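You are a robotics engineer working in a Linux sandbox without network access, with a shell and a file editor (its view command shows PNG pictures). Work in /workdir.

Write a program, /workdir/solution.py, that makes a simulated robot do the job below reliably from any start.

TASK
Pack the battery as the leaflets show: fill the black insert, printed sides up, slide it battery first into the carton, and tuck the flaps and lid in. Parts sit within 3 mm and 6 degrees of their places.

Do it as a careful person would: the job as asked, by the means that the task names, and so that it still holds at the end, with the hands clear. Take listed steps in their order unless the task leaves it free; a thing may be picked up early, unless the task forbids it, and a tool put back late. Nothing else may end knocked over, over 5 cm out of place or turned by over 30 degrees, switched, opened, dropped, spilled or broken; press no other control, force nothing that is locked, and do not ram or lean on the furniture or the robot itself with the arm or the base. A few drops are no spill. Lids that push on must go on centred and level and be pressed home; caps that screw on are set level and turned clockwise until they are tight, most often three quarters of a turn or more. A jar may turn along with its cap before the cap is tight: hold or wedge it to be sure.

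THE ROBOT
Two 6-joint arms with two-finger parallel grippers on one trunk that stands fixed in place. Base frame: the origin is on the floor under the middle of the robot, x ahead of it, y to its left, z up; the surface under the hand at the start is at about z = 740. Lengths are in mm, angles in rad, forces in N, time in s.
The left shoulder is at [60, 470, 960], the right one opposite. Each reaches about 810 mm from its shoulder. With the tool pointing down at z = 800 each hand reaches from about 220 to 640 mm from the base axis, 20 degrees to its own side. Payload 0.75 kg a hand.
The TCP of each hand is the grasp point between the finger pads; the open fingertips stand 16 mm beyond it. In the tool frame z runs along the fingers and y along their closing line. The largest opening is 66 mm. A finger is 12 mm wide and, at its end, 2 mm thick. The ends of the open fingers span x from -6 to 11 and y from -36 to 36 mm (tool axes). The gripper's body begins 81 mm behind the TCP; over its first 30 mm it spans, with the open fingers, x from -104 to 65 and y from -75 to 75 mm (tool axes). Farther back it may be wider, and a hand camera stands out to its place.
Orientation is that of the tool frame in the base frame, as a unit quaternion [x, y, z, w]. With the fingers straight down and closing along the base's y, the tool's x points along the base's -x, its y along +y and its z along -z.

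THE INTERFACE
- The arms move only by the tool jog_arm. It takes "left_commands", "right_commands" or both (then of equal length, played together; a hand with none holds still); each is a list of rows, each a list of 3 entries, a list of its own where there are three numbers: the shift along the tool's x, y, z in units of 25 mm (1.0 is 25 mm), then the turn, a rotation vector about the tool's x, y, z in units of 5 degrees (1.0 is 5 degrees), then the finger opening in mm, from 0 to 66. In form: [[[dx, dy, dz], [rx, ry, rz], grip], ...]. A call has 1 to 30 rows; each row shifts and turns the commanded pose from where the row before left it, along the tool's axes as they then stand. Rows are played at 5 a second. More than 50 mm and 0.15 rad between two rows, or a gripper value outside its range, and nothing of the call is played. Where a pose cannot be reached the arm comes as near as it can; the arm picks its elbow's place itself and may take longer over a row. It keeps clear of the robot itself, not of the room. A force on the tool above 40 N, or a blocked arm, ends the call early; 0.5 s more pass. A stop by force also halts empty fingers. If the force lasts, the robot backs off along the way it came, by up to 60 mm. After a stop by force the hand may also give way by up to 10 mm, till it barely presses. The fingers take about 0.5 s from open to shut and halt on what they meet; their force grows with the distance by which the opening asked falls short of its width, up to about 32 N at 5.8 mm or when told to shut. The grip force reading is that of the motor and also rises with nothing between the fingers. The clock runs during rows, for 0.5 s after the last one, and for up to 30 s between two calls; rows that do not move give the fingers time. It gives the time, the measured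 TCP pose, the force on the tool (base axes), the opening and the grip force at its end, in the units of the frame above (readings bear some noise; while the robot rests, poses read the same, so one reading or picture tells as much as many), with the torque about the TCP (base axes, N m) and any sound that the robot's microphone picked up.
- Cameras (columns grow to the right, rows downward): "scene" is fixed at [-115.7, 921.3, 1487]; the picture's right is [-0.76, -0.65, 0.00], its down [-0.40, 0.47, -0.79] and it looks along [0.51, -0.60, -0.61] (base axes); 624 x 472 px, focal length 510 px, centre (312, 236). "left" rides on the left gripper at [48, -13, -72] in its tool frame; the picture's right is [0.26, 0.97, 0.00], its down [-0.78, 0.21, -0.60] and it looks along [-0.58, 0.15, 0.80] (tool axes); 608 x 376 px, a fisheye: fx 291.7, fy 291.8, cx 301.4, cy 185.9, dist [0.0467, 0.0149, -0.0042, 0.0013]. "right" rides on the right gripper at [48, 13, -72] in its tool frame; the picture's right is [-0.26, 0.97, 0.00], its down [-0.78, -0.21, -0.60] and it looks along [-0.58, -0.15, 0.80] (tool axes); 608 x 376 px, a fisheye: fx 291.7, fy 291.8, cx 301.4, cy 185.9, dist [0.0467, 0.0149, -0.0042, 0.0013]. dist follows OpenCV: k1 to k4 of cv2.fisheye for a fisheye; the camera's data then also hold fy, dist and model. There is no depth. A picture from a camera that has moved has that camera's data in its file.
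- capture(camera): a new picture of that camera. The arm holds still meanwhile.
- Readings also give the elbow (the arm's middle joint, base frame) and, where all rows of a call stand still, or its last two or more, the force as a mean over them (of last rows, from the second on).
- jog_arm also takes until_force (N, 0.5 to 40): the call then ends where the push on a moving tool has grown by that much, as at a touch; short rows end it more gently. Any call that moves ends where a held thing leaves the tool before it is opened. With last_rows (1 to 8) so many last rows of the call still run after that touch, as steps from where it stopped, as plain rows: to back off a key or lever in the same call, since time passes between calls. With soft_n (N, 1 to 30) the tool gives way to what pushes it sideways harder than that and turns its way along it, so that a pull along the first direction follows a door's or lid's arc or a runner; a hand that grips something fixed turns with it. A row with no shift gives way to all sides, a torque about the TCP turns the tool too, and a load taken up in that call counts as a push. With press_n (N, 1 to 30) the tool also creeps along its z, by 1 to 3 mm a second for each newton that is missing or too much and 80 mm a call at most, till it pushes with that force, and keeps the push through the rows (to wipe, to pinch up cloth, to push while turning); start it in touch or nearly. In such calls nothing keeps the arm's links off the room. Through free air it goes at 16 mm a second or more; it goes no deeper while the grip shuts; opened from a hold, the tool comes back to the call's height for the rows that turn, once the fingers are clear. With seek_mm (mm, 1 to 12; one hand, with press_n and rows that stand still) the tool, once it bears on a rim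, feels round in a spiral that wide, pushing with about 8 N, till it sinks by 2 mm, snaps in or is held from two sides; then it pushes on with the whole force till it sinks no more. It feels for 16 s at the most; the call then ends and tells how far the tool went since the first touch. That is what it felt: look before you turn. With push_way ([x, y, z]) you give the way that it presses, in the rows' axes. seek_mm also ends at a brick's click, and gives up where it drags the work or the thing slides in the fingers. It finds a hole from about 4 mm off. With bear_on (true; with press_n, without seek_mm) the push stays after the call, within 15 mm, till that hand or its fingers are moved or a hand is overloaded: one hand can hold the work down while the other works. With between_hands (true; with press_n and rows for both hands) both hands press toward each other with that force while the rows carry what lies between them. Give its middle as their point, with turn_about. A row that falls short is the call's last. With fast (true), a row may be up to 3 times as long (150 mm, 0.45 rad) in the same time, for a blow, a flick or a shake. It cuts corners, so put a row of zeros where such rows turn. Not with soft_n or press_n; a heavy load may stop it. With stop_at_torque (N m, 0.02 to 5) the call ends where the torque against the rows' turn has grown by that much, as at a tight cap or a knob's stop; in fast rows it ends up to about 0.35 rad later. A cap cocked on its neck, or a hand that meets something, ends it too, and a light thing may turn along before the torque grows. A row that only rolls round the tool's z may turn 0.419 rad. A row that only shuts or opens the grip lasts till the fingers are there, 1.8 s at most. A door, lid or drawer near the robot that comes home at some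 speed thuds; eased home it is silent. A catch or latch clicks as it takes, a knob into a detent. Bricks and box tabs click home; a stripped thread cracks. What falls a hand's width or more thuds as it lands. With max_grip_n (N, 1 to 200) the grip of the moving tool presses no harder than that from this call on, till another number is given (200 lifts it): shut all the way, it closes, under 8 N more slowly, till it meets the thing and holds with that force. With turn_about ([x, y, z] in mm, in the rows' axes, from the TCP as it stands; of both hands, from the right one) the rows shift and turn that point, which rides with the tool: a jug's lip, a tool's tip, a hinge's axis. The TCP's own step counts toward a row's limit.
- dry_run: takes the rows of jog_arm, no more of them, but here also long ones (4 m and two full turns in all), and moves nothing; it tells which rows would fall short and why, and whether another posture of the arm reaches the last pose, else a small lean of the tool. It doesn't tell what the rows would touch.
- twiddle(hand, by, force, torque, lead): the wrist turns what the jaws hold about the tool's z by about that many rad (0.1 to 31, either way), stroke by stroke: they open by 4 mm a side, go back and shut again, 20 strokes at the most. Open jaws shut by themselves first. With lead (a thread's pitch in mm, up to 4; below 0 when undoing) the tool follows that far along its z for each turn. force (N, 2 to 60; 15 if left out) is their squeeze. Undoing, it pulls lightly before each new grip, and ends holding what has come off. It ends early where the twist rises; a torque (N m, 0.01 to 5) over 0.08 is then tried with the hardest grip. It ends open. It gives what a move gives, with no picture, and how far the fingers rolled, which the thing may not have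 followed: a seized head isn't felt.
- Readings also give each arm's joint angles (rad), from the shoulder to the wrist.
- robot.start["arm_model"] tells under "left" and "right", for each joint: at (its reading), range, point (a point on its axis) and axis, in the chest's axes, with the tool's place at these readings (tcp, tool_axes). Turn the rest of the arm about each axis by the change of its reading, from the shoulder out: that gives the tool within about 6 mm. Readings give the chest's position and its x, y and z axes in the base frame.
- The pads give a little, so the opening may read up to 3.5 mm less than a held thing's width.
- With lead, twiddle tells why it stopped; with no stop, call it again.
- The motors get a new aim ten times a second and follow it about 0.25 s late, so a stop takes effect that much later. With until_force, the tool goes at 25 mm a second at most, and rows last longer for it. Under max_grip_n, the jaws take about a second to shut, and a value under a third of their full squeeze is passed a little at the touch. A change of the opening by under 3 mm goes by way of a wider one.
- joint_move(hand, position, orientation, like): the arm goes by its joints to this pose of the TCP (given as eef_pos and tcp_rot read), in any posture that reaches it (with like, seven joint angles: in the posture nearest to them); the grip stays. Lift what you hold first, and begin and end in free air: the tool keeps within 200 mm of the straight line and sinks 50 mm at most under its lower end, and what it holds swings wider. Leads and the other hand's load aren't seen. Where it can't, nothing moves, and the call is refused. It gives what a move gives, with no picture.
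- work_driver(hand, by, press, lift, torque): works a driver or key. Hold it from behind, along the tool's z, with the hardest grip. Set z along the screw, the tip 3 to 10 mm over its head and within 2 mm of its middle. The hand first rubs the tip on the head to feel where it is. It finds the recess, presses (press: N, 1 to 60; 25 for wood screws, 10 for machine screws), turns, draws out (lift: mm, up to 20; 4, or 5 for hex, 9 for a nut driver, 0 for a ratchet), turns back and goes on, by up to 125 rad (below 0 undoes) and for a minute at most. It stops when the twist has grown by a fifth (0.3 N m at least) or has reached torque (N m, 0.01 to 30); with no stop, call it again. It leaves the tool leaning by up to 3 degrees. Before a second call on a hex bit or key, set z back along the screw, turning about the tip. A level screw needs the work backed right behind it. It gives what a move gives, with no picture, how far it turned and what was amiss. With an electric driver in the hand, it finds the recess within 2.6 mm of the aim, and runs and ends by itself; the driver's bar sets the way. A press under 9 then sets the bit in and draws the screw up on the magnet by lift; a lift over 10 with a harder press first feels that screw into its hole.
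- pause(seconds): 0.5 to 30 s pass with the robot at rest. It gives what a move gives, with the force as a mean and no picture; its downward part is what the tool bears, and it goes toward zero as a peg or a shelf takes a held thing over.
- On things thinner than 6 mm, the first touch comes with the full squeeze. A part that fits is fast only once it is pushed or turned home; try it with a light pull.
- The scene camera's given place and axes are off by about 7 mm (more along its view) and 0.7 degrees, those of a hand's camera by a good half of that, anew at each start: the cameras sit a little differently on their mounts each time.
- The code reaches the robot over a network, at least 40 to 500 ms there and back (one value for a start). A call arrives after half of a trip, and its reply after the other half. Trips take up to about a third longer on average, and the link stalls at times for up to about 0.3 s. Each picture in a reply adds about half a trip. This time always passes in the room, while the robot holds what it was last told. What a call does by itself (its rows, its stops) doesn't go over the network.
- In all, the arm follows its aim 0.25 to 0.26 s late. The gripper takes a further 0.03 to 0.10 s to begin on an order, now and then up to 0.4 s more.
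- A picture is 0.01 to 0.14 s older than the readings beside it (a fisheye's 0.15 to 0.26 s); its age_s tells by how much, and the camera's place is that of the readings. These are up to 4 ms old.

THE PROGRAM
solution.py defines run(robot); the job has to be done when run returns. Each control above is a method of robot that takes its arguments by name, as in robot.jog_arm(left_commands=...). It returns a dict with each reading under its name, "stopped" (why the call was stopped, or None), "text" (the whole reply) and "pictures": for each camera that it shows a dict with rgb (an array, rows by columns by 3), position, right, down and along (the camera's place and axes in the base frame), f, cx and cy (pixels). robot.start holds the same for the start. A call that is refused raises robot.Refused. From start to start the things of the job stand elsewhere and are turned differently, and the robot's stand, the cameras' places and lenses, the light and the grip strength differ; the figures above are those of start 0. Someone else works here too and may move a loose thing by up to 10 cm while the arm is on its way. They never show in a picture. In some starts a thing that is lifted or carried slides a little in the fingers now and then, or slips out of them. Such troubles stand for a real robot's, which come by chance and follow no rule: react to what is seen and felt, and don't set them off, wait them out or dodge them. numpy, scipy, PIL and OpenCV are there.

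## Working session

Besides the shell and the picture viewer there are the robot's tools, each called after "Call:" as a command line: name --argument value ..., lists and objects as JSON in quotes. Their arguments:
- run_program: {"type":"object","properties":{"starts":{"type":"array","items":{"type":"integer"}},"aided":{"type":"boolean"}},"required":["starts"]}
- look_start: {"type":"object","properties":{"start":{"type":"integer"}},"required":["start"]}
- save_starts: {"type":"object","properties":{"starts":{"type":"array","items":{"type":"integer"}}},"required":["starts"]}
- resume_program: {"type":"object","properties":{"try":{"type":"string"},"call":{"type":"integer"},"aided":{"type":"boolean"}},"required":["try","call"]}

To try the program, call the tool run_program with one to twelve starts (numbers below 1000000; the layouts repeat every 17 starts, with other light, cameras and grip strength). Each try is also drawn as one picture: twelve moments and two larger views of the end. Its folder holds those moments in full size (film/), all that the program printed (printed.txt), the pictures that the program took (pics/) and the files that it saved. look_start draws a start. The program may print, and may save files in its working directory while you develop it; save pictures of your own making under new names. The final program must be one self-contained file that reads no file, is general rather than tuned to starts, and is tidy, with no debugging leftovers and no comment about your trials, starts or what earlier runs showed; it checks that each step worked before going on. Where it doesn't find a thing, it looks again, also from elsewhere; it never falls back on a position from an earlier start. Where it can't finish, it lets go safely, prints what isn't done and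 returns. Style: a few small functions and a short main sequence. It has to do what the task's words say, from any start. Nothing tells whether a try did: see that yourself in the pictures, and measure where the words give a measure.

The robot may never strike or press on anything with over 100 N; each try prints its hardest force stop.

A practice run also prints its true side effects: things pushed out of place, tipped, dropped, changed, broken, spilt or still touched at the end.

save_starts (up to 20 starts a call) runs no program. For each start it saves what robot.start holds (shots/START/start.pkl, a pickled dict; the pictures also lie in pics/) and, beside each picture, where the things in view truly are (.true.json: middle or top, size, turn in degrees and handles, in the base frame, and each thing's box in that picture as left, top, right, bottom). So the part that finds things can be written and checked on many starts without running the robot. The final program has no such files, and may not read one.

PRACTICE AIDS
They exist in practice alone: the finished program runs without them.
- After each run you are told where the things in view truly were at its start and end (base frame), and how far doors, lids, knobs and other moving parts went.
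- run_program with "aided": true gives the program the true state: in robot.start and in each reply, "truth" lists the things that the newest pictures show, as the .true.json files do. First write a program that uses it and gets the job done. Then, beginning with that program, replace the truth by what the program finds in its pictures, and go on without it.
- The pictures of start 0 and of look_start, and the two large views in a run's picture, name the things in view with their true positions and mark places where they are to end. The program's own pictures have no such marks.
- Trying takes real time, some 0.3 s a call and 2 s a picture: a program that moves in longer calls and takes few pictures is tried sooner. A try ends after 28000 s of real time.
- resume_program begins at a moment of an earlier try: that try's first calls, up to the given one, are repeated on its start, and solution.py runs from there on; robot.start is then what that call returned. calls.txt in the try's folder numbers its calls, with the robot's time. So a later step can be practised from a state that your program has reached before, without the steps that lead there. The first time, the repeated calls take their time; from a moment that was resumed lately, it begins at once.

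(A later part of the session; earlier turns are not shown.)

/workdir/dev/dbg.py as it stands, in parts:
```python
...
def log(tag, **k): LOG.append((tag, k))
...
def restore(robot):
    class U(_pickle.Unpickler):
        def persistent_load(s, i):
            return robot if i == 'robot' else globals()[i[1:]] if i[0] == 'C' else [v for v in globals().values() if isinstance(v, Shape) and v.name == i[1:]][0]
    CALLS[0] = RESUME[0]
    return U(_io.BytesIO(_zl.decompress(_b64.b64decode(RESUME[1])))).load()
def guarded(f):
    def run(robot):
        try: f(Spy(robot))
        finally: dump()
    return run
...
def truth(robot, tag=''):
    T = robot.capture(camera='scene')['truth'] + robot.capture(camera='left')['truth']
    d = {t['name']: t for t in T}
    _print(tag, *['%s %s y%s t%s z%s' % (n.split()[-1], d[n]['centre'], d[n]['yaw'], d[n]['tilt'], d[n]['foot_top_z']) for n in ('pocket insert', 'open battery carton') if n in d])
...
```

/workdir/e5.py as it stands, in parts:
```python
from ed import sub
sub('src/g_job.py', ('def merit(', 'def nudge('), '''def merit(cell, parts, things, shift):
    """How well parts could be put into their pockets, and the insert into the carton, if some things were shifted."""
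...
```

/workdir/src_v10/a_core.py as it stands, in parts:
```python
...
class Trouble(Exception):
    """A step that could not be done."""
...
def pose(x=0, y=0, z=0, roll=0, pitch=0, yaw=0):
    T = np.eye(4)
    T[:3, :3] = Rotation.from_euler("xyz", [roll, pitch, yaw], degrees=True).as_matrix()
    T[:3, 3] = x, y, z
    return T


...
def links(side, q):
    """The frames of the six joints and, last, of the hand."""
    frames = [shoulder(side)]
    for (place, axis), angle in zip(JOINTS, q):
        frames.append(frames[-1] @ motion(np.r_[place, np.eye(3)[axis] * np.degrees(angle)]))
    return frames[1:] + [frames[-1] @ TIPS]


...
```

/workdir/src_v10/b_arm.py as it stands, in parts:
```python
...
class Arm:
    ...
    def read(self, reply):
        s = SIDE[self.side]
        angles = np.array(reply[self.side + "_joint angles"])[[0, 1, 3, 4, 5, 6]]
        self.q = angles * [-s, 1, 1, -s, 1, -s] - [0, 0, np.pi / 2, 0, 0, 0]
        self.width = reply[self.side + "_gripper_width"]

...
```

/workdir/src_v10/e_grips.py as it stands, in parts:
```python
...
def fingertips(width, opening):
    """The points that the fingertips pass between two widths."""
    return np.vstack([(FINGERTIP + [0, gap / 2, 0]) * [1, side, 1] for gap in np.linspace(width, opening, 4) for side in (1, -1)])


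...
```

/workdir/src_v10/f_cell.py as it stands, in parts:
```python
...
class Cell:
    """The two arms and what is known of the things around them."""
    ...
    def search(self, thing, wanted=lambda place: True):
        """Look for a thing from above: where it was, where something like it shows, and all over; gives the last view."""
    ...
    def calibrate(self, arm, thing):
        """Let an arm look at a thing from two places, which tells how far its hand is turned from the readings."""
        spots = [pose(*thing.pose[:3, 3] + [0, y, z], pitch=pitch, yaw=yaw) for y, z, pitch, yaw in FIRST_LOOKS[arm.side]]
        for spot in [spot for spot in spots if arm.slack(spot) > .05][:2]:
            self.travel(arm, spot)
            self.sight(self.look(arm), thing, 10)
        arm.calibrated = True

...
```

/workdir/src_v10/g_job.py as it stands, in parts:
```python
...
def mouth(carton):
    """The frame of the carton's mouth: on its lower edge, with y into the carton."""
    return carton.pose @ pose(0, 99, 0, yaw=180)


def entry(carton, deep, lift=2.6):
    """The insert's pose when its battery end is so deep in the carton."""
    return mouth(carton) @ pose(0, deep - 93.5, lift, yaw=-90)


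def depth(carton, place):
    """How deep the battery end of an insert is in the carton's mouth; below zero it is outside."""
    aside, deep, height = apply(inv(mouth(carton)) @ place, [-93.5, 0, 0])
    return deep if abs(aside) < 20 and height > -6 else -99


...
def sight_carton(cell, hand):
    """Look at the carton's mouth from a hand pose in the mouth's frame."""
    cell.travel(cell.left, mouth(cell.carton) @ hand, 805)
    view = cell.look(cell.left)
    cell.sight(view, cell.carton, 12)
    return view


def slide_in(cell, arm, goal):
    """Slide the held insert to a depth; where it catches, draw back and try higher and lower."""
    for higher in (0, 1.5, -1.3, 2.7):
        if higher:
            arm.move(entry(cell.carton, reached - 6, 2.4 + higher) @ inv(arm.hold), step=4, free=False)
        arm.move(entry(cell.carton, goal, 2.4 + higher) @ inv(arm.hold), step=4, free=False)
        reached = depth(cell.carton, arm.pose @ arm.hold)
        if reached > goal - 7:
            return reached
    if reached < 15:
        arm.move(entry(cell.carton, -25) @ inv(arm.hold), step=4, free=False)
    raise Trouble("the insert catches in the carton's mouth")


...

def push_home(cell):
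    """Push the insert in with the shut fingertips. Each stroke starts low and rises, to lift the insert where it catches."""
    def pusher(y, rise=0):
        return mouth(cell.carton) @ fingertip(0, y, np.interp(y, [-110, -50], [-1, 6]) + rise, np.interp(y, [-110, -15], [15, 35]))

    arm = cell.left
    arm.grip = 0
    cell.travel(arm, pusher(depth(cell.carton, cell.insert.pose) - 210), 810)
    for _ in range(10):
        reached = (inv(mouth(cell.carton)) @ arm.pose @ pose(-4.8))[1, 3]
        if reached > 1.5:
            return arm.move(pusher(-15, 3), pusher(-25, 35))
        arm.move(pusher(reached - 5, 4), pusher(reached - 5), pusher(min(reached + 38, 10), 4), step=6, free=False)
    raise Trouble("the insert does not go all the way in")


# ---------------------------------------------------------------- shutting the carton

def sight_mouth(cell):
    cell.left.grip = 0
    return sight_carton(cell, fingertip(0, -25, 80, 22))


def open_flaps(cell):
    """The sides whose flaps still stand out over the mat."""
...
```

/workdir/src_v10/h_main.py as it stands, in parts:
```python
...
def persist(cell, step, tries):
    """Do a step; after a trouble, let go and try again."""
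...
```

```bash
cd /workdir && cat > t80.py <<'E'
import sys,glob,pickle,io,zlib,base64
src=''.join(open(f).read() for f in sorted(glob.glob('src/*.py')))+open('dev/dbg.py').read()
exec(src)
print=_print
def load(blob):
    class U(pickle.Unpickler):
        def persistent_load(s,i):
            return None if i=='robot' else globals()[i[1:]] if i[0]=='C' else [v for v in globals().values() if isinstance(v,Shape) and v.name==i[1:]][0]
    return U(io.BytesIO(zlib.decompress(base64.b64decode(blob)))).load()[0]
for f in sorted(glob.glob('runs/0[5-9]*/log.pkl')):
    try: L=pickle.load(open(f,'rb'))
    except Exception as e: continue
    ch={r['name']:r for t,r in L if t=='check'}
    if 'push_home' not in ch or 'fold_flaps' not in ch: continue
    try: cell=load(ch['push_home']['blob'])
    except Exception as e: print(f,'err',e); continue
    a,b=ch['push_home']['call'],ch['fold_flaps']['call']
    out=[]
    for t,r in L:
        if t=='follow' and a<r['call']<=b and not r['free']:
            T=inv(mouth(cell.carton))@links('left',r['q']+cell.left.offsets)[-1]@pose(-4.8)
            out.append('(%.0f %.1f %.1f)'%tuple(T[:3,3]))
    tr=[r['text'] for t,r in L if t=='note' and r['call']>b and 'track l carton' in r['text']][:1]
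    print(f[5:-8],'d0 %.0f'%depth(cell.carton,cell.insert.pose),len(out),' '.join(out),'|',' '.join(tr[0].split()[4:]) if tr else '')
E
python3 t80.py 2>&1 | cut -c1-190 | tail -90
```

```text
062_start43 d0 160 2 (-1 -19.1 11.4) (-1 3.5 10.5) | 0.99 128/129 [-0.36 -0.9 -0.63 -0.02 0.06 -0.41]
062_start44 d0 159 2 (0 -19.6 8.9) (2 1.9 11.0) | 0.93 122/129 [-1.83 2.42 0.73 0.07 0.15 -1.05]
062_start46 d0 159 2 (-0 -20.1 8.8) (1 2.0 10.5) | 0.72 123/147 [-0.83 0.39 -1.17 -0.03 0.12 -0.31]
062_start47 d0 160 2 (-1 -19.6 9.3) (-1 3.8 9.2) | 0.88 115/127 [-1.31 0.18 0.31 0. 0.1 -0.89]
062_start48 d0 159 2 (-1 -16.1 8.3) (-0 2.0 10.1) | 0.87 116/129 [-0.4 1.53 -0.85 0.01 0.18 -0.56]
062_start49 d0 159 2 (-1 -19.4 8.1) (1 2.4 10.6) | 1.00 93/93 [-0.78 0.18 -0.94 -0.03 0. 0.21]
070_start60 d0 160 2 (-0 -18.6 10.3) (-1 3.6 10.3) | 0.92 122/130 [-0.67 -0.57 -0.82 -0.04 0.12 -0.49]
070_start61 d0 159 2 (-0 -19.4 9.8) (1 3.5 10.4) | 1.00 92/92 [ 0.74 -1.26 0.86 -0.02 -0.22 0.11]
070_start63 d0 159 2 (-1 -19.2 9.5) (-1 3.2 9.9) | 0.73 119/146 [-1.24 -0.02 0.33 0.03 0.12 -0.68]
070_start65 d0 159 2 (0 -20.0 9.5) (-0 2.2 9.3) | 0.87 117/130 [-1.2 0.94 -1.06 -0.01 0.15 -0.63]
070_start66 d0 160 2 (-1 -17.7 7.9) (1 4.5 10.2) | 0.95 125/130 [-0.4 -0.37 0.21 0.05 0.16 -0.67]
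070_start67 d0 161 2 (-1 -19.4 9.0) (-0 3.0 9.5) | 0.71 121/148 [-1.71 0.42 -1.22 0.01 0.12 -0.2 ]
071_start61 d0 159 2 (-1 -13.5 9.0) (-1 2.7 11.2) | 0.75 102/127 [ 1.5 0.21 -0.46 -0.01 -0.02 0.25]
071_start62 d0 159 2 (-2 -19.6 10.4) (-2 3.3 9.6) | 0.93 122/129 [ 0.21 0.08 -0.9 -0.04 0.13 -0.45]
071_start64 d0 160 2 (-0 -19.4 8.9) (1 2.8 10.2) | 0.96 127/131 [-0.68 0.42 -0.33 -0.05 -0.12 -0.2 ]
071_start66 d0 160 2 (-0 -19.0 9.3) (0 3.4 10.5) | 0.93 122/129 [-0.43 -0.28 -0.76 -0. 0.14 -0.37]
077_start1013 d0 160 2 (0 -19.2 9.4) (2 3.8 10.0) | 0.83 111/128 [-2.15 -0.21 0.47 0.04 0.18 -0.53]
077_start1024 d0 160 2 (1 -19.4 8.8) (1 2.5 9.5) | 0.96 125/129 [-1.13 1.03 0.06 0. 0.03 -0.71]
077_start1028 d0 159 2 (-1 -19.3 9.2) (1 3.0 10.2) | 0.75 101/127 [-0.27 -0.17 0.39 -0.06 -0.2 -0.37]
077_start1036 d0 159 2 (-0 -19.3 8.0) (-1 2.6 9.8) | 0.79 108/129 [ 0.14 0.68 -0.82 0.03 0.19 -0.72]
077_start1061 d0 159 2 (-0 -12.1 10.2) (0 3.2 10.0) | 1.00 131/131 [ 0.19 0.13 0.01 -0.01 -0.04 -0.09]
077_start1064 d0 159 2 (-0 -14.8 8.6) (1 3.1 10.6) | 1.00 93/93 [ 0.62 -1.94 0.31 -0. -0.02 0.18]
077_start1083 d0 159 3 (-1 -11.7 10.6) (0 1.1 11.7) (1 2.1 10.6) | 0.75 103/128 [-0.26 0.54 0.33 0.02 0.01 -0.01]
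078_start1008 d0 161 2 (-3 -20.1 9.0) (0 1.7 9.7) | 0.75 103/129 [-1.66 1.68 -1.01 -0.01 0.11 -0.16]
078_start1041 d0 159 2 (1 -18.2 10.1) (0 4.2 10.5) | 0.76 94/107 [ 1.03 0.59 -0.44 0. 0.05 -0.07]
078_start1078 d0 158 2 (-1 -15.8 8.4) (-0 2.5 10.0) | 0.83 110/127 [-0.24 -0. -0.27 0. 0.09 -1.06]
078_start1083 d0 159 2 (-3 -12.0 10.5) (-3 2.6 10.5) | 0.75 121/146 [-1.13 -0.86 1.14 0.07 0.06 -0.62]
078_start64 d0 159 2 (0 -20.4 8.6) (1 2.7 10.0) | 0.98 129/131 [-0.1 0.39 -0.53 -0.07 -0.17 0.01]
079_start1008 d0 158 2 (-2 -19.9 10.0) (-1 2.8 9.8) | 0.90 118/128 [-2.61 0.15 -0.98 0.05 0.44 -0.85]
079_start1036 d0 159 2 (-0 -13.5 9.5) (1 3.3 8.9) | 0.95 125/130 [-1.11 0.69 -0.57 0.18 0.59 -0.44]
079_start1053 d0 160 2 (0 -12.6 9.4) (2 2.4 9.0) | 0.75 113/146 [-1.96 0.7 -1.04 0.14 0.43 -0.8 ]
079_start1064 d0 158 2 (-2 -18.5 8.2) (0 3.9 10.6) | 0.78 105/127 [-1.76 0.29 0.32 0.06 0.39 -0.83]
079_start61 d0 160 2 (-0 -12.7 10.3) (0 3.4 10.4) | 1.00 93/93 [ 0.27 0.19 -0.89 0. -0.13 0.06]
079_start67 d0 160 2 (-0 -11.1 9.0) (1 3.0 9.0) | 0.72 118/147 [-1.71 0.67 -1.64 0.09 0.21 -0.38]
080_start2000 d0 159 2 (-1 -18.9 10.4) (-0 2.2 10.9) | 0.97 128/131 [-0.44 1.2 -1.16 -0.07 0.1 -0.4 ]
080_start2001 d0 158 2 (-3 -12.6 10.1) (0 2.6 9.7) | 0.92 120/128 [-2.21 0.47 0.26 0.05 0.47 -0.7 ]
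080_start2003 d0 159 2 (-0 -11.9 9.7) (1 3.4 9.2) | 0.85 112/127 [-1.11 0.53 0.17 0.02 0.3 -0.93]
080_start2004 d0 159 2 (-1 -13.4 9.4) (0 3.3 10.4) | 0.85 114/129 [ 0.58 0.12 0.7 -0.07 -0.07 -0.5 ]
080_start2006 d0 158 2 (0 -15.8 9.9) (1 2.7 10.0) | 0.96 125/129 [-0.75 1.22 1.14 0.08 0.22 -0.12]
080_start2007 d0 159 2 (0 -15.9 10.5) (-1 2.8 9.9) | 1.00 131/131 [-0.3 0.18 -1.17 -0.08 -0.03 -0.41]
080_start2008 d0 161 2 (0 -18.4 9.9) (2 3.8 11.2) | 0.80 108/128 [ 0.08 0.16 0.03 0.01 0.13 -0.57]
080_start2012 d0 160 2 (-0 -12.1 10.2) (1 3.3 11.5) | 1.00 93/93 [ 0.49 0.67 -0.51 -0.08 -0.19 0.39]
080_start2015 d0 159 2 (-1 -19.0 11.6) (-1 3.3 10.6) | 0.95 124/129 [-2.34 0.2 -1.34 0.03 0.29 -0.46]
084_start2023 d0 160 2 (-1 -13.6 9.0) (1 3.0 9.6) | 0.91 120/129 [-1.24 0.94 0.97 0.07 0.09 0.25]
084_start2024 d0 158 2 (-0 -14.1 11.3) (-1 4.0 10.8) | 0.74 100/127 [-0.29 -1.51 -1.6 -0.07 0.16 0.29]
084_start2025 d0 159 2 (-1 -19.5 10.1) (1 2.7 10.1) | 0.97 128/131 [-0.49 0.81 -0.53 0.11 0.2 -0.25]
084_start2026 d0 159 2 (0 -13.8 10.6) (-0 3.0 11.8) | 0.89 119/130 [-0.23 0.63 -1.18 -0.02 0.05 -0.2 ]
084_start2032 d0 161 2 (-2 -18.6 10.4) (-2 3.8 10.3) | 0.78 105/127 [-2.4 -0.41 -0.41 -0. 0.29 -0.48]
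084_start2037 d0 160 2 (1 -12.0 10.6) (-1 3.4 9.9) | 0.97 126/129 [-2.92 0.63 1.17 0.3 0.61 -0.6 ]
086_start2040 d0 161 2 (-2 -20.1 8.9) (-2 2.7 9.0) | 0.70 123/150 [-3.77 0.85 -1.41 0.11 0.44 -0.32]
086_start2041 d0 158 2 (-1 -15.9 10.1) (-0 2.4 12.0) | 0.93 123/130 [-0.92 -0.29 -0.38 0.02 0.25 -0.3 ]
086_start2042 d0 160 2 (-0 -19.0 9.4) (0 2.6 10.8) | 0.92 121/129 [-1.15 1.26 -0.06 0.09 0.32 -0.94]
086_start2043 d0 160 2 (-0 -19.6 10.8) (-0 2.8 10.8) | 0.82 110/128 [-0.04 0.91 0.13 0.04 0.22 -1.01]
086_start2044 d0 161 2 (-0 -9.1 10.9) (0 3.4 9.8) | 0.92 121/129 [-0.83 1.28 -0.69 0.03 0.2 -0.73]
086_start2045 d0 159 2 (-1 -19.2 9.1) (0 3.4 10.0) | 0.89 118/129 [-1.86 -0.38 -0.54 0.01 0.22 -0.43]
086_start2046 d0 159 2 (-0 -15.0 9.9) (1 3.2 11.3) | 0.84 113/129 [-0.23 0.47 -0.61 -0.04 0.11 -0.57]
086_start2047 d0 159 2 (-0 -10.7 10.0) (-0 3.7 9.7) | 0.87 116/129 [-1.29 0.29 0.27 0.01 0.2 -0.63]
088_start69 d0 159 2 (-1 -14.8 9.9) (-1 4.1 9.6) | 0.93 124/131 [-0.97 -0.48 -0.79 0.06 0.14 -0.27]
088_start71 d0 159 2 (-2 -10.0 10.5) (-2 2.3 10.7) | 0.94 123/129 [-0.32 1.7 0.05 0.17 0.41 -0.11]
088_start75 d0 160 2 (-0 -15.3 8.9) (1 3.7 8.8) | 0.90 119/129 [-1.74 0.15 -0.13 0.09 0.3 -0.52]
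```

```bash
cd /workdir && cat build.py; cat src/a_core.py | sed -n 1,140p; cat dev/p5.py
```

```text
# build.py main.py [run checkpoint]  -> solution.py with hooks;  build.py final -> clean program
import sys,glob,pickle
s=''.join(open(f).read() for f in sorted(glob.glob('src/*.py')))
if sys.argv[1]!='final':
    s+=open('dev/dbg.py').read()
    if len(sys.argv)>2:
        c=[r for t,r in pickle.load(open('runs/%s/log.pkl'%sys.argv[2],'rb')) if t=='check' and r['name']==sys.argv[3]][-1]
        s+='RESUME = (%d, "%s")\n'%(c['call'],c['blob']);print('resume at call',c['call'])
    s+=open('dev/'+sys.argv[1]).read()
open('solution.py','w').write(s.rstrip()+'\n');compile(s,'solution.py','exec')
"""Packs a phone battery: fills the insert, slides it into the carton and shuts the carton.

Poses are 4x4 matrices in mm; their angles are in degrees, the joints' in rad. A hand's frame
lies midway between its fingertips, with z up along the fingers, y along their closing line
and the camera on the -x side. A thing's frame lies in the middle of its underside.
"""
import itertools
from collections import namedtuple
from contextlib import suppress

import cv2
import numpy as np
from numpy.linalg import inv, norm
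from scipy.signal import fftconvolve
from scipy.spatial.transform import Rotation


class Trouble(Exception):
    """A step that could not be done."""


# ---------------------------------------------------------------- poses

def pose(x=0, y=0, z=0, roll=0, pitch=0, yaw=0):
    T = np.eye(4)
    T[:3, :3] = Rotation.from_euler("xyz", [roll, pitch, yaw], degrees=True).as_matrix()
    T[:3, 3] = x, y, z
    return T


def motion(twist):
    """The pose of a shift and a rotation vector."""
    T = np.eye(4)
    T[:3, :3] = Rotation.from_rotvec(twist[3:], degrees=True).as_matrix()
    T[:3, 3] = twist[:3]
    return T


def between(A, B):
    """The shift and rotation vector that lead from pose A to pose B, in A's axes."""
    T = inv(A) @ B
    return np.r_[T[:3, 3], Rotation.from_matrix(T[:3, :3]).as_rotvec(degrees=True)]


def apply(T, points):
    return np.asarray(points, float) @ T[:3, :3].T + T[:3, 3]


def heading(T):
    return np.degrees(np.arctan2(T[1, 0], T[0, 0]))


def level(T):
    return pose(*T[:3, 3], yaw=heading(T))


def up(T, height):
    return pose(z=height) @ T


# ---------------------------------------------------------------- the arms' geometry

SIDE = {"left": 1, "right": -1}
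UPPER_ARM, FOREARM = np.array([59.55, 0, 300]), 300
JOINTS = [((0, 0, 0), 2), ((0, 0, 0), 1), (UPPER_ARM, 1), ((FOREARM, 0, 0), 0), ((0, 0, 0), 1), ((0, 0, 0), 0)]
LOWEST, HIGHEST = np.array([[-2.9, -1.7, -1.15, -2.9, .12, -3], [2.9, 1.18, 1.48, 2.9, 2.16, 3]])
TIPS = pose(215.8, 0, -3.1, pitch=-90)      # the hand's frame, from the wrist
TCP = pose(3.1, 0, 16, pitch=180)           # the robot's tool frame, from the hand's


def shoulder(side):
    return pose(60, 470 * SIDE[side], 960)


def links(side, q):
    """The frames of the six joints and, last, of the hand."""
    frames = [shoulder(side)]
    for (place, axis), angle in zip(JOINTS, q):
        frames.append(frames[-1] @ motion(np.r_[place, np.eye(3)[axis] * np.degrees(angle)]))
    return frames[1:] + [frames[-1] @ TIPS]


def joints(side, hand):
    """The joint angles of a hand pose; beyond reach the arm is stretched toward it."""
    wrist = inv(shoulder(side)) @ hand @ inv(TIPS)
    x, y, z = wrist[:3, 3]
    waist, out, span, upper = np.arctan2(y, x), np.hypot(x, y), norm([x, y, z]), norm(UPPER_ARM)
    rise = np.arctan2(z, out) + np.arccos(min((upper**2 + span**2 - FOREARM**2) / (2 * upper * span), 1))
    lift = np.arctan2(UPPER_ARM[2], UPPER_ARM[0]) - rise
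    droop = -np.arctan2(z - upper * np.sin(rise), out - upper * np.cos(rise))
    M = Rotation.from_euler("ZY", [waist, droop]).as_matrix().T @ wrist[:3, :3]
    return np.array([waist, lift, droop - lift, np.arctan2(M[1, 0], -M[2, 0]),
                     np.arccos(np.clip(M[0, 0], -1, 1)), np.arctan2(M[0, 1], M[0, 2])])


def jacobian(side, q, frame):
    """How a frame that rides on the hand moves, in its own axes, for each joint."""
    columns = []
    for link, (_, axis) in zip(links(side, q), JOINTS):
        seen = inv(frame) @ link
        columns.append(np.r_[np.cross(seen[:3, 3], seen[:3, axis]), np.degrees(seen[:3, axis])])
    return np.array(columns).T


def sag_and_friction(side, q):
    """How far each joint's aim must lead it to bear the arm's weight, and to get it moving."""
    frames = links(side, q)
    lever = np.array([[np.cross(link[:3, axis], frames[k][:3, 3] - link[:3, 3])[2] for k in (2, 3, 6)]
                      for link, (_, axis) in zip(frames, JOINTS)])
    weight = np.array([[0, 0, 0], [.014, .027, .011], [0, .008, .0245], [0, 0, .022], [0, 0, .022], [0, 0, 0]])
    sag = (lever * weight).sum(1)
    return sag / 1000, np.array([4.5, 1.6 + .53 * abs(sag[1]), 5.8, .5, .5, 3.5]) / 1000


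def run(robot):
    cell, = restore(robot)
    find_strays(cell)
    for k in range(5):
        cell.rub(cell.parts[2], [pose(9 * np.cos(turn), 9 * np.sin(turn)) for turn in np.arange(25) * np.pi / 3], 6)
        contents(robot, 'rubbed')
run = guarded(run)
```

```bash
cd /workdir && cat src/d_vision.py; cat src/e_grips.py
```

```text
# ---------------------------------------------------------------- seeing

class View:
    """A picture of a hand's camera, with the parts that the fingers hide."""

    def __init__(self, arm, picture):
        self.arm, self.lens = arm, picture
        self.rgb = cv2.GaussianBlur(picture["rgb"].astype(np.float32), (0, 0), .7)
        self.layers = np.dstack([self.rgb, tones(self.rgb)[..., 1]]).astype(np.float32)
        self.light = cv2.GaussianBlur(255 * (picture["rgb"] / 255) ** 2.2, (0, 0), .7).astype(np.float32)
        self.clear = np.zeros(self.rgb.shape[:2], np.uint8)
        self.clear[4:-4, 4:-4] = 1

    @property
    def pose(self):
        return self.arm.pose @ self.arm.camera

    def pixels(self, T, points):
        """Where points show that are given in a frame T, which is given in the camera's."""
        points, lens = apply(T, points), self.lens
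        out = np.hypot(points[..., 0], points[..., 1]) + 1e-9
        angle = np.arctan2(out, points[..., 2])
        bent = angle * np.polyval([*lens["dist"][::-1], 1], angle**2)
        return points[..., :2] * (bent / out)[..., None] * [lens["f"], lens["fy"]] + [lens["cx"], lens["cy"]]

    def hide(self, T, corners):
        points = np.array([a + share * (b - a) for a in corners for b in corners for share in (0, .25, .5)])
        hull = cv2.convexHull(self.pixels(T, points).astype(np.int32))
        cv2.fillConvexPoly(self.clear, hull, 0)
        cv2.polylines(self.clear, [hull], True, 0, 7)

    def sample(self, image, pixels):
        pixels = pixels.astype(np.float32)
        return cv2.remap(image, pixels[..., 0], pixels[..., 1], cv2.INTER_LINEAR)

    def colours(self, frame, points):
        """The colours at points that are given in a frame."""
        return self.sample(self.rgb, self.pixels(inv(self.pose) @ frame, points))

    def feel_edges(self, T, edges, radius):
        """Search across each edge point: gives its pixel, its normal, the way to the edge, and whether it shows."""
        points, along, contrast, facing = np.split(edges, [3, 6, 10], axis=1)
        at = self.pixels(T, points)
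        normal = (self.pixels(T, points + .1 * along) - at)[:, ::-1] * [-1, 1]
        normal /= norm(normal, axis=1, keepdims=True)
        steps = np.arange(-radius - 1, radius + 1.1, .5)
        line = at[:, None] + steps[:, None] * normal[:, None]
        clear = self.sample(self.clear, line)
        layers, light = (np.gradient(self.sample(image, line), .5, axis=1) * clear[..., None] for image in (self.layers, self.light))
        slope, fine = (layers * contrast[:, None]).sum(2), (light * contrast[:, None, :3]).sum(2)
        by_hue = contrast[:, 3] > 0
        slope[by_hue] += (layers[by_hue] @ BRIGHTER / 2).clip(0)
        fine[by_hue] = norm(layers[by_hue, :, :3], axis=2)
        best = (np.minimum(slope, .3 + .1 * slope) * (1 - .4 * (steps / radius)**2)).argmax(1)
        way, peak = steps[best], slope[np.arange(len(at)), best]
        for _ in range(3):
            weight = fine.clip(0)**2 * np.exp(-(steps - way[:, None])**2 / 3) + 1e-9
            way = weight @ steps / weight.sum(1)
        glare = (self.sample(self.rgb, line).min((1, 2)) > 245) & (contrast.sum(1) < 0)
        shows = (((inv(T)[:3, 3] - points) * facing).sum(1) > 0) & (clear[:, len(steps) // 2] > 0) & ~glare
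        return at, normal, np.where(peak > .06, way, 99), shows

    def descend(self, T, edges, doubt, radius, twist):
        """Fit a pose to the edges within so many pixels: gives the motion to it and how well that is known."""
        for radius in [*np.geomspace(radius, 2, 6).round(), 2]:
            at, normal, way, shows = self.feel_edges(T @ motion(twist), edges, radius)
            slopes = np.array([((self.pixels(T @ motion(twist + step), edges[:, :3]) - at) * normal).sum(1) * 100
                               for step in np.eye(6) / 100]).T
            step = np.zeros(6)
            for spread in np.geomspace(radius / 2, max(radius / 6, .6), 6):
                weight = shows / (1 + ((way - slopes @ step) / spread)**2)**2 / max(1, spread)**2
                known = slopes.T @ (slopes * weight[:, None])
                step = np.linalg.solve(known + inv(doubt), slopes.T @ (weight * way) - inv(doubt) @ twist)
            twist = twist + step
        return twist, known

    def align(self, T, edges, doubt, reach, least, start=np.zeros(6)):
        """The best fit from a start and from `reach` mm around it, a near one first: its agreement, its motion, and what it tells."""
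        fits, expected = [], min(least, self.feel_edges(T @ motion(start), edges, 2)[3].sum())
        for x, y, share in ((0, 0, .1), (0, 0, 1), (0, 0, .4), (1, 0, .7), (-1, 0, .7), (0, 1, .7), (0, -1, .7)):
            radius = 2 + share * reach * 290 / norm(T[:3, 3])
            twist, known = self.descend(T, edges, doubt, radius, start + [x * reach, y * reach, 0, 0, 0, 0])
            fits.append((self.agreement(T @ motion(twist), edges, max(expected, least / 2)) - norm((twist - start)[:3]) / 80, twist, known))
            if fits[-1][0] > .9:
                break
        _, twist, known = max(fits, key=lambda fit: fit[0])
        return self.agreement(T @ motion(twist), edges, least), twist, known

    def agreement(self, T, edges, least=1):
        """The share of the edge points in view, so many at the least, that the picture bears out along and across."""
        near = max(1, 160 / norm(T[:3, 3]))
        *_, way, shows = self.feel_edges(T, edges, round(2 * near))
        met, along = shows & (abs(way) < 1.3 * near), abs(edges[:, 3]) > .7
        return min(met.sum() / max(shows.sum(), least), *[(met[some].sum() + 8) / (shows[some].sum() + 8) for some in (along, ~along)])

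    def share(self, T, shape, margin=0):
        """How much of a thing's top, and of a margin around it, is in clear view."""
        top = (grid(3, 1 / 6) + [0, 0, 1]) * (shape.size + [2 * margin, 2 * margin, 0])
        return self.sample(self.clear, self.pixels(T, top)).mean()

    def candidates(self, shape, middle, reach, count=6):
        """The poses within reach of a place at which the picture, seen from above, is most like the shape's drawing."""
        scale = max(shape.size) / 32
        half = int(max(np.hypot(box[1], box[3]) for box, _ in shape.drawing) / scale) + 2
        span, yaws = int(reach / scale), np.arange(0, 360, 6)
        pixels = self.pixels(inv(self.pose) @ pose(*middle + [0, 0, shape.size[2]]), grid(half + span, scale))
        image, clear = tones(self.sample(self.rgb, pixels)), self.sample(self.clear, pixels)[..., None]
        scores = np.array([likeness(image, clear, shape, apply(pose(yaw=-yaw), grid(half, scale))) for yaw in yaws])
        found = []
        while scores.max() > .4 and len(found) < count:
            turn, row, column = np.unravel_index(scores.argmax(), scores.shape)
            found.append(pose(*middle + grid(span, scale)[row, column], yaw=yaws[turn]))
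            scores[abs((yaws - yaws[turn] + 180) % 360 - 180) < 120, max(row - 8, 0):row + 9, max(column - 8, 0):column + 9] = 0
        return found


def grid(half, scale):
    steps = np.arange(-half, half + 1) * scale
    return np.dstack([*np.meshgrid(steps, steps), np.zeros((len(steps), len(steps)))])


def tones(rgb):
    """Brightness and two hues, of which a shadow changes only the first."""
    return np.log(np.add(rgb, 15) / 115) @ np.array([[1 / 3, -1.5, 1], [1 / 3, 3, 0], [1 / 3, -1.5, -1]])


def likeness(image, clear, shape, points):
    """The correlation of a shape's drawing with an image at each place, over the image's clear parts."""
    def total(a, b):
        return fftconvolve(a.astype(np.float32), b[::-1, ::-1].astype(np.float32), "valid", axes=(0, 1))

    def spread(squares, sums):
        return (squares - sums**2 / count).sum(2).clip(0) + .002 * count[..., 0]

    paint, inside = np.zeros(points.shape), np.zeros((*points.shape[:2], 1))
    for box, colour in shape.drawing:
        paint[within(points, box)], inside[within(points, box)] = tones(colour), 1
    image, count = image * clear, total(clear, inside).clip(0) + 1
    seen, drawn = total(image, inside), total(clear, paint)
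    shared = (total(image, paint) - seen * drawn / count).sum(2) * np.sqrt(count[..., 0] / inside.sum())
    return shared / np.sqrt(spread(total(image**2, inside), seen) * spread(total(clear, paint**2), drawn))


LEVEL = np.diag([15, 15, .5, .15, .15, 8]) ** 2     # the doubt about a thing that lies flat at a known height
ASTRAY = np.diag([15, 15, 8, 8, 8, 8]) ** 2         # about one that fell or was moved
TIPPED = np.diag([5, 2, 2, .4, 4, 1.5]) ** 2        # and about the insert as it hangs out of the carton


class Thing:
    """A thing of the job. Its `home` is where it last lay flat, a part's `seat` its place in the insert."""

    def __init__(self, shape, place, seat=None):
        self.shape, self.pose, self.home, self.seat = shape, place, place, seat
        self.doubt, self.lost, self.seated, self.grips_tried = LEVEL, False, False, []

    def correct(self, change):
        self.pose = self.pose @ motion(change)


class Belief:
    """A Kalman filter over the arms' joint offsets and the poses of the things that lie still."""

    def __init__(self, arms):
        """At first the hands may be turned by some degrees from their readings, but shifted by little."""
        self.members, self.doubt = [], np.zeros((0, 0))
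        for arm in arms:
            usual = shoulder(arm.side) @ pose(420, 0, -150)
            shift = jacobian(arm.side, joints(arm.side, usual), usual @ TCP)[:3]
            self.forget(arm, inv(np.eye(6) / .06**2 + shift.T @ shift / 5**2))

    def rows(self, member):
        return np.eye(len(self.doubt))[6 * self.members.index(member):][:6]

    def forget(self, member, doubt):
        if member not in self.members:
            self.members.append(member)
            self.doubt = np.pad(self.doubt, (0, 6))
        rows = self.rows(member)
        others = np.eye(len(self.doubt)) - rows.T @ rows
        self.doubt = others @ self.doubt @ others + rows.T @ doubt @ rows

    def age(self, arm):
        """The offsets hold less well the farther the arm has gone since its last picture."""
        rows = self.rows(arm)
        self.doubt += rows.T @ rows * (.001**2 + .00025**2 * arm.travel)
        arm.travel = 0

    def slopes(self, arm, place):
        """How a pose that the arm's camera sees hangs on its offsets; at the bare readings, so that the same view always tells the same."""
        return jacobian(arm.side, arm.q, links(arm.side, arm.q)[-1] @ inv(arm.pose) @ place) @ self.rows(arm)

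    def spread(self, arm, place):
        """The doubt that the arm's offsets cast on a pose that its camera sees."""
        slopes = self.slopes(arm, place)
        return slopes @ self.doubt @ slopes.T

    def take_in(self, view, thing, twist, known, sure):
        """Correct the arm and the things by a fit. One far from what was expected counts only if it is sure."""
        link = self.rows(thing) - self.slopes(view.arm, thing.pose @ motion(twist))
        noise = inv(known + 1e-4 * np.eye(6)) + np.diag([.1, .1, .15, .08, .08, .05])**2
        for moved in (False, True):
            weight = inv(link @ self.doubt @ link.T + noise)
            if moved or twist @ weight @ twist < 25:
                break
            if not sure:
                return False
            self.forget(thing, thing.doubt)
        gain = self.doubt @ link.T @ weight
        self.doubt = self.doubt - gain @ link @ self.doubt
        for member, change in zip(self.members, (gain @ twist).reshape(-1, 6)):
            member.correct(change)
        return True


# ---------------------------------------------------------------- choosing an arm and a grip

TABLE, PEDESTALS, FIXTURE = 740, 760.5, 770.5       # the heights at which things lie
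PLATFORM = 188, 844                                 # the front and top of the robot's own stand, with a margin
LEAFLETS = 72, .36                                  # how near behind the rest's middle they may stand, and their slope
HAND = np.array([(x, y * side, z) for side in (1, -1) for x, y, z in (
    (-21, 75, 81), (28, 75, 81), (-65, 30, 70), (-45, 30, 70), (60, 25, 97), (118, 25, 111), (-21, 65, 41))])
FINGERTIP = np.vstack([[(-4.8, 0, -.5), (4.8, 0, .3), (-4.8, 3, -.7)], np.linspace((-4.8, 1.6, -.7), (-10.3, 13.2, 27), 19),
                       np.linspace((4.8, 3, .3), (14.4, 3.4, 27), 7)])
AT_EASE = 15                                        # the most that easy reach counts for
Grip = namedtuple("Grip", "hand awkwardness width opening force")


def grips(middle, pitches, shifts, width, openings, force, awkwardness=0):
    """Grips across the y of a pose, with the hand turned round, set off along the thing, leaning or less open."""
    return [Grip(middle @ pose(yaw=turn) @ pose(shift, 0, 4.8 * abs(np.sin(np.radians(pitch))), pitch=pitch),
                 awkwardness + abs(pitch - 6) * (.25 if pitch >= 0 else .4) + .2 * abs(shift) + (shift < 0) + 3 * (opening < openings[0]),
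                 width, opening, force) for turn in (0, 180) for shift in shifts for pitch in pitches for opening in openings]


LEANS = (-20, -10, 0, 10, 20, 27, 33, 38)
GRIPS = {STRIP: grips(pose(z=-1.8), LEANS, (0, 12, -12), 26, (40, 32), 10) + grips(pose(z=-1.8, yaw=90), LEANS, (0,), 48, (62, 54), 10, 22),
         BOOKLET: grips(pose(z=-1, yaw=90), LEANS, (0, 12, 24, -24), 56, (66, 61), 10),
         BATTERY: grips(pose(z=-1.5), LEANS[1:5], (0, 20, -20), 37, (51, 43), 15),
         INSERT: grips(pose(12.3, 0, 9.2, yaw=90), LEANS[:5], (0, 10, -10), 16.6, (26,), 200)}
FULL_GRIPS = grips(pose(12.3, 0, 9.2, yaw=90), (0, 5, 10), (0,), 16.6, (26,), 200)
TAIL_GRIPS = grips(pose(86.5, 0, 9.2, yaw=90), (0, 5, 10, 20), (0,), 14.1, (24,), 200)
RUBS = grips(pose(yaw=90), (0, 10, 20), (0,), 0, (0,), 0) + grips(pose(), (0, 10, 20), (0,), 0, (0,), 0)
CIRCLES = [pose(z=-4)] + [pose(7 * np.cos(turn), 7 * np.sin(turn), -4) for turn in np.arange(25) * np.pi / 3]
CONTENTS = [(STRIP, pose(10, -30, 20.5), pose(50, -17.5, 4.2)), (STRIP, pose(10, 30, 20.5), pose(50, 17.5, 4.2)),
            (BOOKLET, pose(100, 0, 20.5), pose(50, 0, 7.2)), (BATTERY, pose(-90, 0, 20.5), pose(-40.2, 0, 7.1))]


def fingertips(width, opening):
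    """The points that the fingertips pass between two widths."""
    return np.vstack([(FINGERTIP + [0, gap / 2, 0]) * [1, side, 1] for gap in np.linspace(width, opening, 4) for side in (1, -1)])


def ease(arm, hand, rest):
    """How well an arm reaches a pose and the air over it; at -inf it doesn't."""
    x, _, z = apply(hand, HAND).T
    behind = apply(inv(rest.pose) @ hand, HAND)[:, 1]
    room = np.min([np.maximum(x - PLATFORM[0], z - PLATFORM[1]), z - PEDESTALS - 8,
                   LEAFLETS[0] + LEAFLETS[1] * (z - TABLE) - behind + 5])
    slack = arm.slack(hand, up(hand, 35)) if room > 0 else 0
    return min(100 * slack, 8 + room, AT_EASE) if slack > .015 else -np.inf


def apart(a, b, gap):
    """Whether the outlines of two things leave a gap."""
    def box(thing):
        return thing.pose[:2, 3].tolist(), (thing.shape.size[:2] + float(gap)).tolist(), heading(thing.pose)
    return cv2.rotatedRectangleIntersection(box(a), box(b))[0] == cv2.INTERSECT_NONE
```

```bash
cd /workdir && python3 - <<'E'
from ed import sub
old=open('src/g_job.py').read()
a=old.index('def push_home'); b=old.index('# ---------------------------------------------------------------- shutting')
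new='''def push_home(cell):
    """Push the insert in with the shut fingertips. Each stroke starts low and rises, to lift the insert where it catches."""
    def pusher(y, rise=0):
        height, pitch = np.interp(y, [-110, -50, -15, 0], [-1, 4.5, 4.5, 6]), np.interp(y, [-110, -15, 0], [15, 25, 35])
        return mouth(cell.carton) @ fingertip(0, y, height + rise, pitch)

    arm, reached = cell.left, depth(cell.carton, cell.insert.pose) - 192
    for _ in range(8):
        sight_mouth(cell)
        arm.move(pusher(reached - 15, 25), pusher(reached - 15))
        arm.move(pusher(reached - 4), pusher(min(reached + 26, 10), 3.5), step=6, free=False)
        reached = (inv(mouth(cell.carton)) @ arm.pose @ pose(-4.8))[1, 3]
        arm.move(pusher(reached - 15, 3), pusher(reached - 25, 35))
        if reached > 1.5:
            return
    raise Trouble("the insert does not go all the way in")


'''
s=old[:a]+new+old[b:]
sm='''def sight_mouth(cell):
    cell.left.grip = 0
    return sight_carton(cell, fingertip(0, -25, 80, 22))


'''
s=s.replace(sm,'').replace('def slide_in(',sm+'def slide_in(')
open('src/g_job.py','w').write(s)
E
cat > dev/p6.py <<'E'
# push home with a height error DZ
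import os
DZ = @DZ@
_ft = fingertip
def fingertip(x, y, z, pitch=20): return _ft(x, y, z + (DZ if z < 50 else 0), pitch)
def run(robot):
    if 'RESUMES' in globals() and min(abs(t - robot.start['time']) for t in RESUMES) < 1:
        cell, = restore(robot)
    else:
        cell = Cell(robot); cell.search(cell.carton); cell.calibrate(cell.left, cell.carton); cell.insert.pose = entry(cell.carton, 160, 1)
    _move = Arm.move
    def move(self, *a, **k):
        _move(self, *a, **k)
        if k.get('free') is False:
            T = inv(mouth(cell.carton)) @ self.pose @ pose(-4.8)
            truth(robot, 'tip %s F %s' % (T[:3, 3].round(1), LAST['r'].get('left_wrist_force')))
    Arm.move = move
    try: persist(cell, push_home, 2)
    except Trouble as t: print('Not done', t)
    truth(robot, 'end')
run = guarded(run)
E
cat > mk6.sh <<'E'
sed "s/@DZ@/$1/" dev/p6.py > dev/p6x.py
python3 multi.py p6x.py 088_69:push_home 088_71:push_home 086_2040:push_home 086_2043:push_home 084_2025:push_home 084_2032:push_home
E
sh mk6.sh 0
```

```text
088_start69 226 417.3
088_start71 304 602.3
086_start2040 414 742.7
086_start2043 334 592.6
084_start2025 404 777.5
084_start2032 373 827.4
```

Call:
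resume_program --try "097_start86" --call 226 --aided true

```text
start 86: the program ran to its end; ended at 508 s after 26 calls; force stops 0; side effects: none; picture: runs/105_start86/film.png
truly, at the start (base frame, mm): pocket insert middle [335.0, 31.0, 747.0], turned -99.0 degrees; replacement battery middle [479.0, 58.0, 762.0], turned -88.0 degrees; warranty booklet middle [487.0, -132.0, 761.0], turned -88.0 degrees; adhesive strip pack middle [453.0, -43.0, 761.0], turned -88.0 degrees; adhesive strip pack middle [513.0, -41.0, 761.0], turned -88.0 degrees; open battery carton middle [370.0, 340.0, 780.0], turned 180.0 degrees; tuck tongue middle [370.0, 216.0, 768.0], turned to 80.0 degrees (shut -20.0, open 90.0); carton lid middle [370.0, 231.0, 769.0], turned to 100.0 degrees (shut 0.0, open 175.0); dust flap middle [426.0, 232.0, 781.0], turned to 105.0 degrees (shut 0.0, open 150.0); white cell nest middle [525.0, -438.0, 746.0], turned -90.0 degrees; leaflet middle [675.0, -81.0, 873.0], turned -88.0 degrees; parts rest middle [483.0, -32.0, 750.0], turned -88.0 degrees; blue cell nest middle [525.0, -523.0, 746.0], turned -90.0 degrees; slim sample battery middle [675.0, -447.0, 762.0], turned 0.0 degrees; short sample battery middle [675.0, -525.0, 762.0], turned 0.0 degrees; yellow cell nest middle [525.0, -608.0, 746.0], turned -90.0 degrees
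truly, at the end (base frame, mm): pocket insert middle [371.0, 339.0, 779.0], turned -90.0 degrees; open battery carton middle [369.0, 340.0, 780.0], turned 180.0 degrees; tuck tongue middle [369.0, 216.0, 768.0], turned to 80.1 degrees (shut -20.0, open 90.0); carton lid middle [369.0, 231.0, 769.0], turned to 100.3 degrees (shut 0.0, open 175.0); dust flap middle [425.0, 232.0, 781.0], turned to 105.0 degrees (shut 0.0, open 150.0); dust flap middle [313.0, 233.0, 781.0], turned to 105.0 degrees (shut 0.0, open 150.0); parts rest middle [483.0, -32.0, 750.0], turned -88.0 degrees; white cell nest middle [525.0, -438.0, 746.0], turned -90.0 degrees; blue cell nest middle [525.0, -523.0, 746.0], turned -90.0 degrees; yellow cell nest middle [525.0, -608.0, 746.0], turned -90.0 degrees; leaflet middle [736.0, 385.0, 873.0], turned -91.0 degrees; leaflet middle [675.0, -81.0, 873.0], turned -88.0 degrees; slim sample battery middle [675.0, -447.0, 762.0], turned 0.0 degrees; short sample battery middle [675.0, -525.0, 762.0], turned 0.0 degrees; cell rest middle [675.0, -525.0, 750.0], turned -90.0 degrees
truly, parts that move: tuck tongue turns from -20 (shut) to 90 (open) degrees: 80 at the start, 80 to 80.1 on the way, 80.1 at the end; carton lid turns from 0 (shut) to 175 (open) degrees: 100 at the start, 100 to 100.3 on the way, 100.3 at the end; dust flap turns from 0 (shut) to 150 (open) degrees: 105 at the start, 105 to 105 on the way, 105 at the end; dust flap turns from 0 (shut) to 150 (open) degrees: 105 at the start, 105 to 105 on the way, 105 at the end; dust flap turns from 0 (shut) to 150 (open) degrees: 105 at the start, 105 to 105 on the way, 105 at the end; dust flap turns from 0 (shut) to 150 (open) degrees: 105 at the start, 105 to 105 on the way, 105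 at the end; dust flap turns from 0 (shut) to 150 (open) degrees: 105 at the start, 105 to 105 on the way, 105 at the end; dust flap turns from 0 (shut) to 150 (open) degrees: 105 at the start, 105 to 105 on the way, 105 at the end
tip [-2.1 -4.7  7.4] F [-3.0, 2.3, -1.0] insert [372.0, 331.0, 778.0] y-90.0 t0 z[772.0, 785.0] carton [370.0, 340.0, 780.0] y180.0 t0 z[770.0, 790.0]
tip [-0.   2.8  9.6] F [-1.9, 0.0, -2.2] insert [371.0, 339.0, 780.0] y-90.0 t1 z[772.0, 787.0] carton [369.0, 340.0, 781.0] y180.0 t1 z[770.0, 792.0]
end insert [371.0, 339.0, 779.0] y-90.0 t0 z[772.0, 785.0] carton [369.0, 340.0, 780.0] y180.0 t0 z[770.0, 790.0]
```

Call:
resume_program --try "088_start69" --call 226 --aided true

```text
start 69: the program ran to its end; ended at 446 s after 16 calls; force stops 0; side effects: none; picture: runs/106_start69/film.png
truly, at the start (base frame, mm): pocket insert middle [335.0, 31.0, 747.0], turned -99.0 degrees; replacement battery middle [479.0, 58.0, 762.0], turned -88.0 degrees; warranty booklet middle [487.0, -132.0, 761.0], turned -88.0 degrees; adhesive strip pack middle [453.0, -43.0, 761.0], turned -88.0 degrees; adhesive strip pack middle [513.0, -41.0, 761.0], turned -88.0 degrees; open battery carton middle [370.0, 340.0, 780.0], turned 180.0 degrees; tuck tongue middle [370.0, 216.0, 768.0], turned to 80.0 degrees (shut -20.0, open 90.0); carton lid middle [370.0, 231.0, 769.0], turned to 100.0 degrees (shut 0.0, open 175.0); dust flap middle [426.0, 232.0, 781.0], turned to 105.0 degrees (shut 0.0, open 150.0); parts rest middle [483.0, -32.0, 750.0], turned -88.0 degrees; white cell nest middle [525.0, -438.0, 746.0], turned -90.0 degrees; leaflet middle [675.0, -81.0, 873.0], turned -88.0 degrees; blue cell nest middle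 [525.0, -523.0, 746.0], turned -90.0 degrees; slim sample battery middle [675.0, -447.0, 762.0], turned 0.0 degrees
truly, at the end (base frame, mm): open battery carton middle [370.0, 340.0, 780.0], turned 180.0 degrees; tuck tongue middle [370.0, 217.0, 768.0], turned to 80.0 degrees (shut -20.0, open 90.0); carton lid middle [370.0, 231.0, 769.0], turned to 100.1 degrees (shut 0.0, open 175.0); dust flap middle [426.0, 232.0, 781.0], turned to 105.0 degrees (shut 0.0, open 150.0); dust flap middle [314.0, 233.0, 781.0], turned to 105.0 degrees (shut 0.0, open 150.0); parts rest middle [483.0, -32.0, 750.0], turned -88.0 degrees; white cell nest middle [525.0, -438.0, 746.0], turned -90.0 degrees; blue cell nest middle [525.0, -523.0, 746.0], turned -90.0 degrees; yellow cell nest middle [525.0, -608.0, 746.0], turned -90.0 degrees; leaflet middle [736.0, 385.0, 873.0], turned -91.0 degrees; leaflet middle [675.0, -81.0, 873.0], turned -88.0 degrees; slim sample battery middle [675.0, -447.0, 762.0], turned 0.0 degrees; short sample battery middle [675.0, -525.0, 762.0], turned 0.0 degrees; cell rest middle [675.0, -525.0, 750.0], turned -90.0 degrees; long sample battery middle [675.0, -603.0, 762.0], turned 0.0 degrees
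truly, parts that move: tuck tongue turns from -20 (shut) to 90 (open) degrees: 80 at the start, 80 to 80 on the way, 80 at the end; carton lid turns from 0 (shut) to 175 (open) degrees: 100 at the start, 100 to 100.1 on the way, 100.1 at the end; dust flap turns from 0 (shut) to 150 (open) degrees: 105 at the start, 105 to 105 on the way, 105 at the end; dust flap turns from 0 (shut) to 150 (open) degrees: 105 at the start, 105 to 105 on the way, 105 at the end; dust flap turns from 0 (shut) to 150 (open) degrees: 105 at the start, 105 to 105 on the way, 105 at the end; dust flap turns from 0 (shut) to 150 (open) degrees: 105 at the start, 105 to 105 on the way, 105 at the end; dust flap turns from 0 (shut) to 150 (open) degrees: 105 at the start, 105 to 105 on the way, 105 at the end; dust flap turns from 0 (shut) to 150 (open) degrees: 105 at the start, 105 to 105 on the way, 105 at the end
tip [ -3.3 -19.3   8.6] F [2.6, -7.8, -2.3] insert [371.0, 316.0, 778.0] y-90.0 t0 z[772.0, 785.0] carton [370.0, 340.0, 780.0] y180.0 t0 z[770.0, 790.0]
tip [-0.8  2.9  9.9] F [-0.9, -0.7, -0.8] insert [369.0, 339.0, 779.0] y-90.0 t0 z[772.0, 786.0] carton [370.0, 340.0, 781.0] y180.0 t0 z[770.0, 791.0]
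end insert [369.0, 339.0, 779.0] y-90.0 t0 z[772.0, 785.0] carton [370.0, 340.0, 780.0] y180.0 t0 z[770.0, 790.0]
```

```bash
cd /workdir && sh mk6.sh 4.5 >/dev/null
```

```text
(no output)
```

Call:
resume_program --try "088_start69" --call 226 --aided true

```text
start 69: the program ran to its end; ended at 445 s after 16 calls; force stops 0; side effects: none; picture: runs/107_start69/film.png
truly, at the start (base frame, mm): pocket insert middle [335.0, 31.0, 747.0], turned -99.0 degrees; replacement battery middle [479.0, 58.0, 762.0], turned -88.0 degrees; warranty booklet middle [487.0, -132.0, 761.0], turned -88.0 degrees; adhesive strip pack middle [453.0, -43.0, 761.0], turned -88.0 degrees; adhesive strip pack middle [513.0, -41.0, 761.0], turned -88.0 degrees; open battery carton middle [370.0, 340.0, 780.0], turned 180.0 degrees; tuck tongue middle [370.0, 216.0, 768.0], turned to 80.0 degrees (shut -20.0, open 90.0); carton lid middle [370.0, 231.0, 769.0], turned to 100.0 degrees (shut 0.0, open 175.0); dust flap middle [426.0, 232.0, 781.0], turned to 105.0 degrees (shut 0.0, open 150.0); parts rest middle [483.0, -32.0, 750.0], turned -88.0 degrees; white cell nest middle [525.0, -438.0, 746.0], turned -90.0 degrees; leaflet middle [675.0, -81.0, 873.0], turned -88.0 degrees; blue cell nest middle [525.0, -523.0, 746.0], turned -90.0 degrees; slim sample battery middle [675.0, -447.0, 762.0], turned 0.0 degrees
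truly, at the end (base frame, mm): open battery carton middle [369.0, 340.0, 780.0], turned 180.0 degrees; tuck tongue middle [369.0, 216.0, 768.0], turned to 80.0 degrees (shut -20.0, open 90.0); carton lid middle [369.0, 231.0, 769.0], turned to 100.1 degrees (shut 0.0, open 175.0); dust flap middle [425.0, 232.0, 781.0], turned to 105.0 degrees (shut 0.0, open 150.0); dust flap middle [313.0, 233.0, 781.0], turned to 105.0 degrees (shut 0.0, open 150.0); parts rest middle [483.0, -32.0, 750.0], turned -88.0 degrees; white cell nest middle [525.0, -438.0, 746.0], turned -90.0 degrees; blue cell nest middle [525.0, -523.0, 746.0], turned -90.0 degrees; yellow cell nest middle [525.0, -608.0, 746.0], turned -90.0 degrees; leaflet middle [736.0, 385.0, 873.0], turned -91.0 degrees; leaflet middle [675.0, -81.0, 873.0], turned -88.0 degrees; slim sample battery middle [675.0, -447.0, 762.0], turned 0.0 degrees; short sample battery middle [675.0, -525.0, 762.0], turned 0.0 degrees; cell rest middle [675.0, -525.0, 750.0], turned -90.0 degrees; long sample battery middle [675.0, -603.0, 762.0], turned 0.0 degrees
truly, parts that move: tuck tongue turns from -20 (shut) to 90 (open) degrees: 80 at the start, 80 to 80 on the way, 80 at the end; carton lid turns from 0 (shut) to 175 (open) degrees: 100 at the start, 100 to 100.1 on the way, 100.1 at the end; dust flap turns from 0 (shut) to 150 (open) degrees: 105 at the start, 105 to 105 on the way, 105 at the end; dust flap turns from 0 (shut) to 150 (open) degrees: 105 at the start, 105 to 105 on the way, 105 at the end; dust flap turns from 0 (shut) to 150 (open) degrees: 105 at the start, 105 to 105 on the way, 105 at the end; dust flap turns from 0 (shut) to 150 (open) degrees: 105 at the start, 105 to 105 on the way,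 105 at the end; dust flap turns from 0 (shut) to 150 (open) degrees: 105 at the start, 105 to 105 on the way, 105 at the end; dust flap turns from 0 (shut) to 150 (open) degrees: 105 at the start, 105 to 105 on the way, 105 at the end
tip [-1.3 -7.4 13.6] F [-2.4, 3.3, -0.6] insert [371.0, 328.0, 778.0] y-91.0 t0 z[772.0, 785.0] carton [370.0, 340.0, 780.0] y180.0 t0 z[770.0, 790.0]
tip [-1.4  1.6 14. ] F [3.8, -7.6, -1.9] insert [370.0, 338.0, 780.0] y-90.0 t0 z[772.0, 787.0] carton [369.0, 340.0, 781.0] y180.0 t0 z[770.0, 792.0]
end carton [369.0, 340.0, 780.0] y180.0 t0 z[770.0, 790.0]
```

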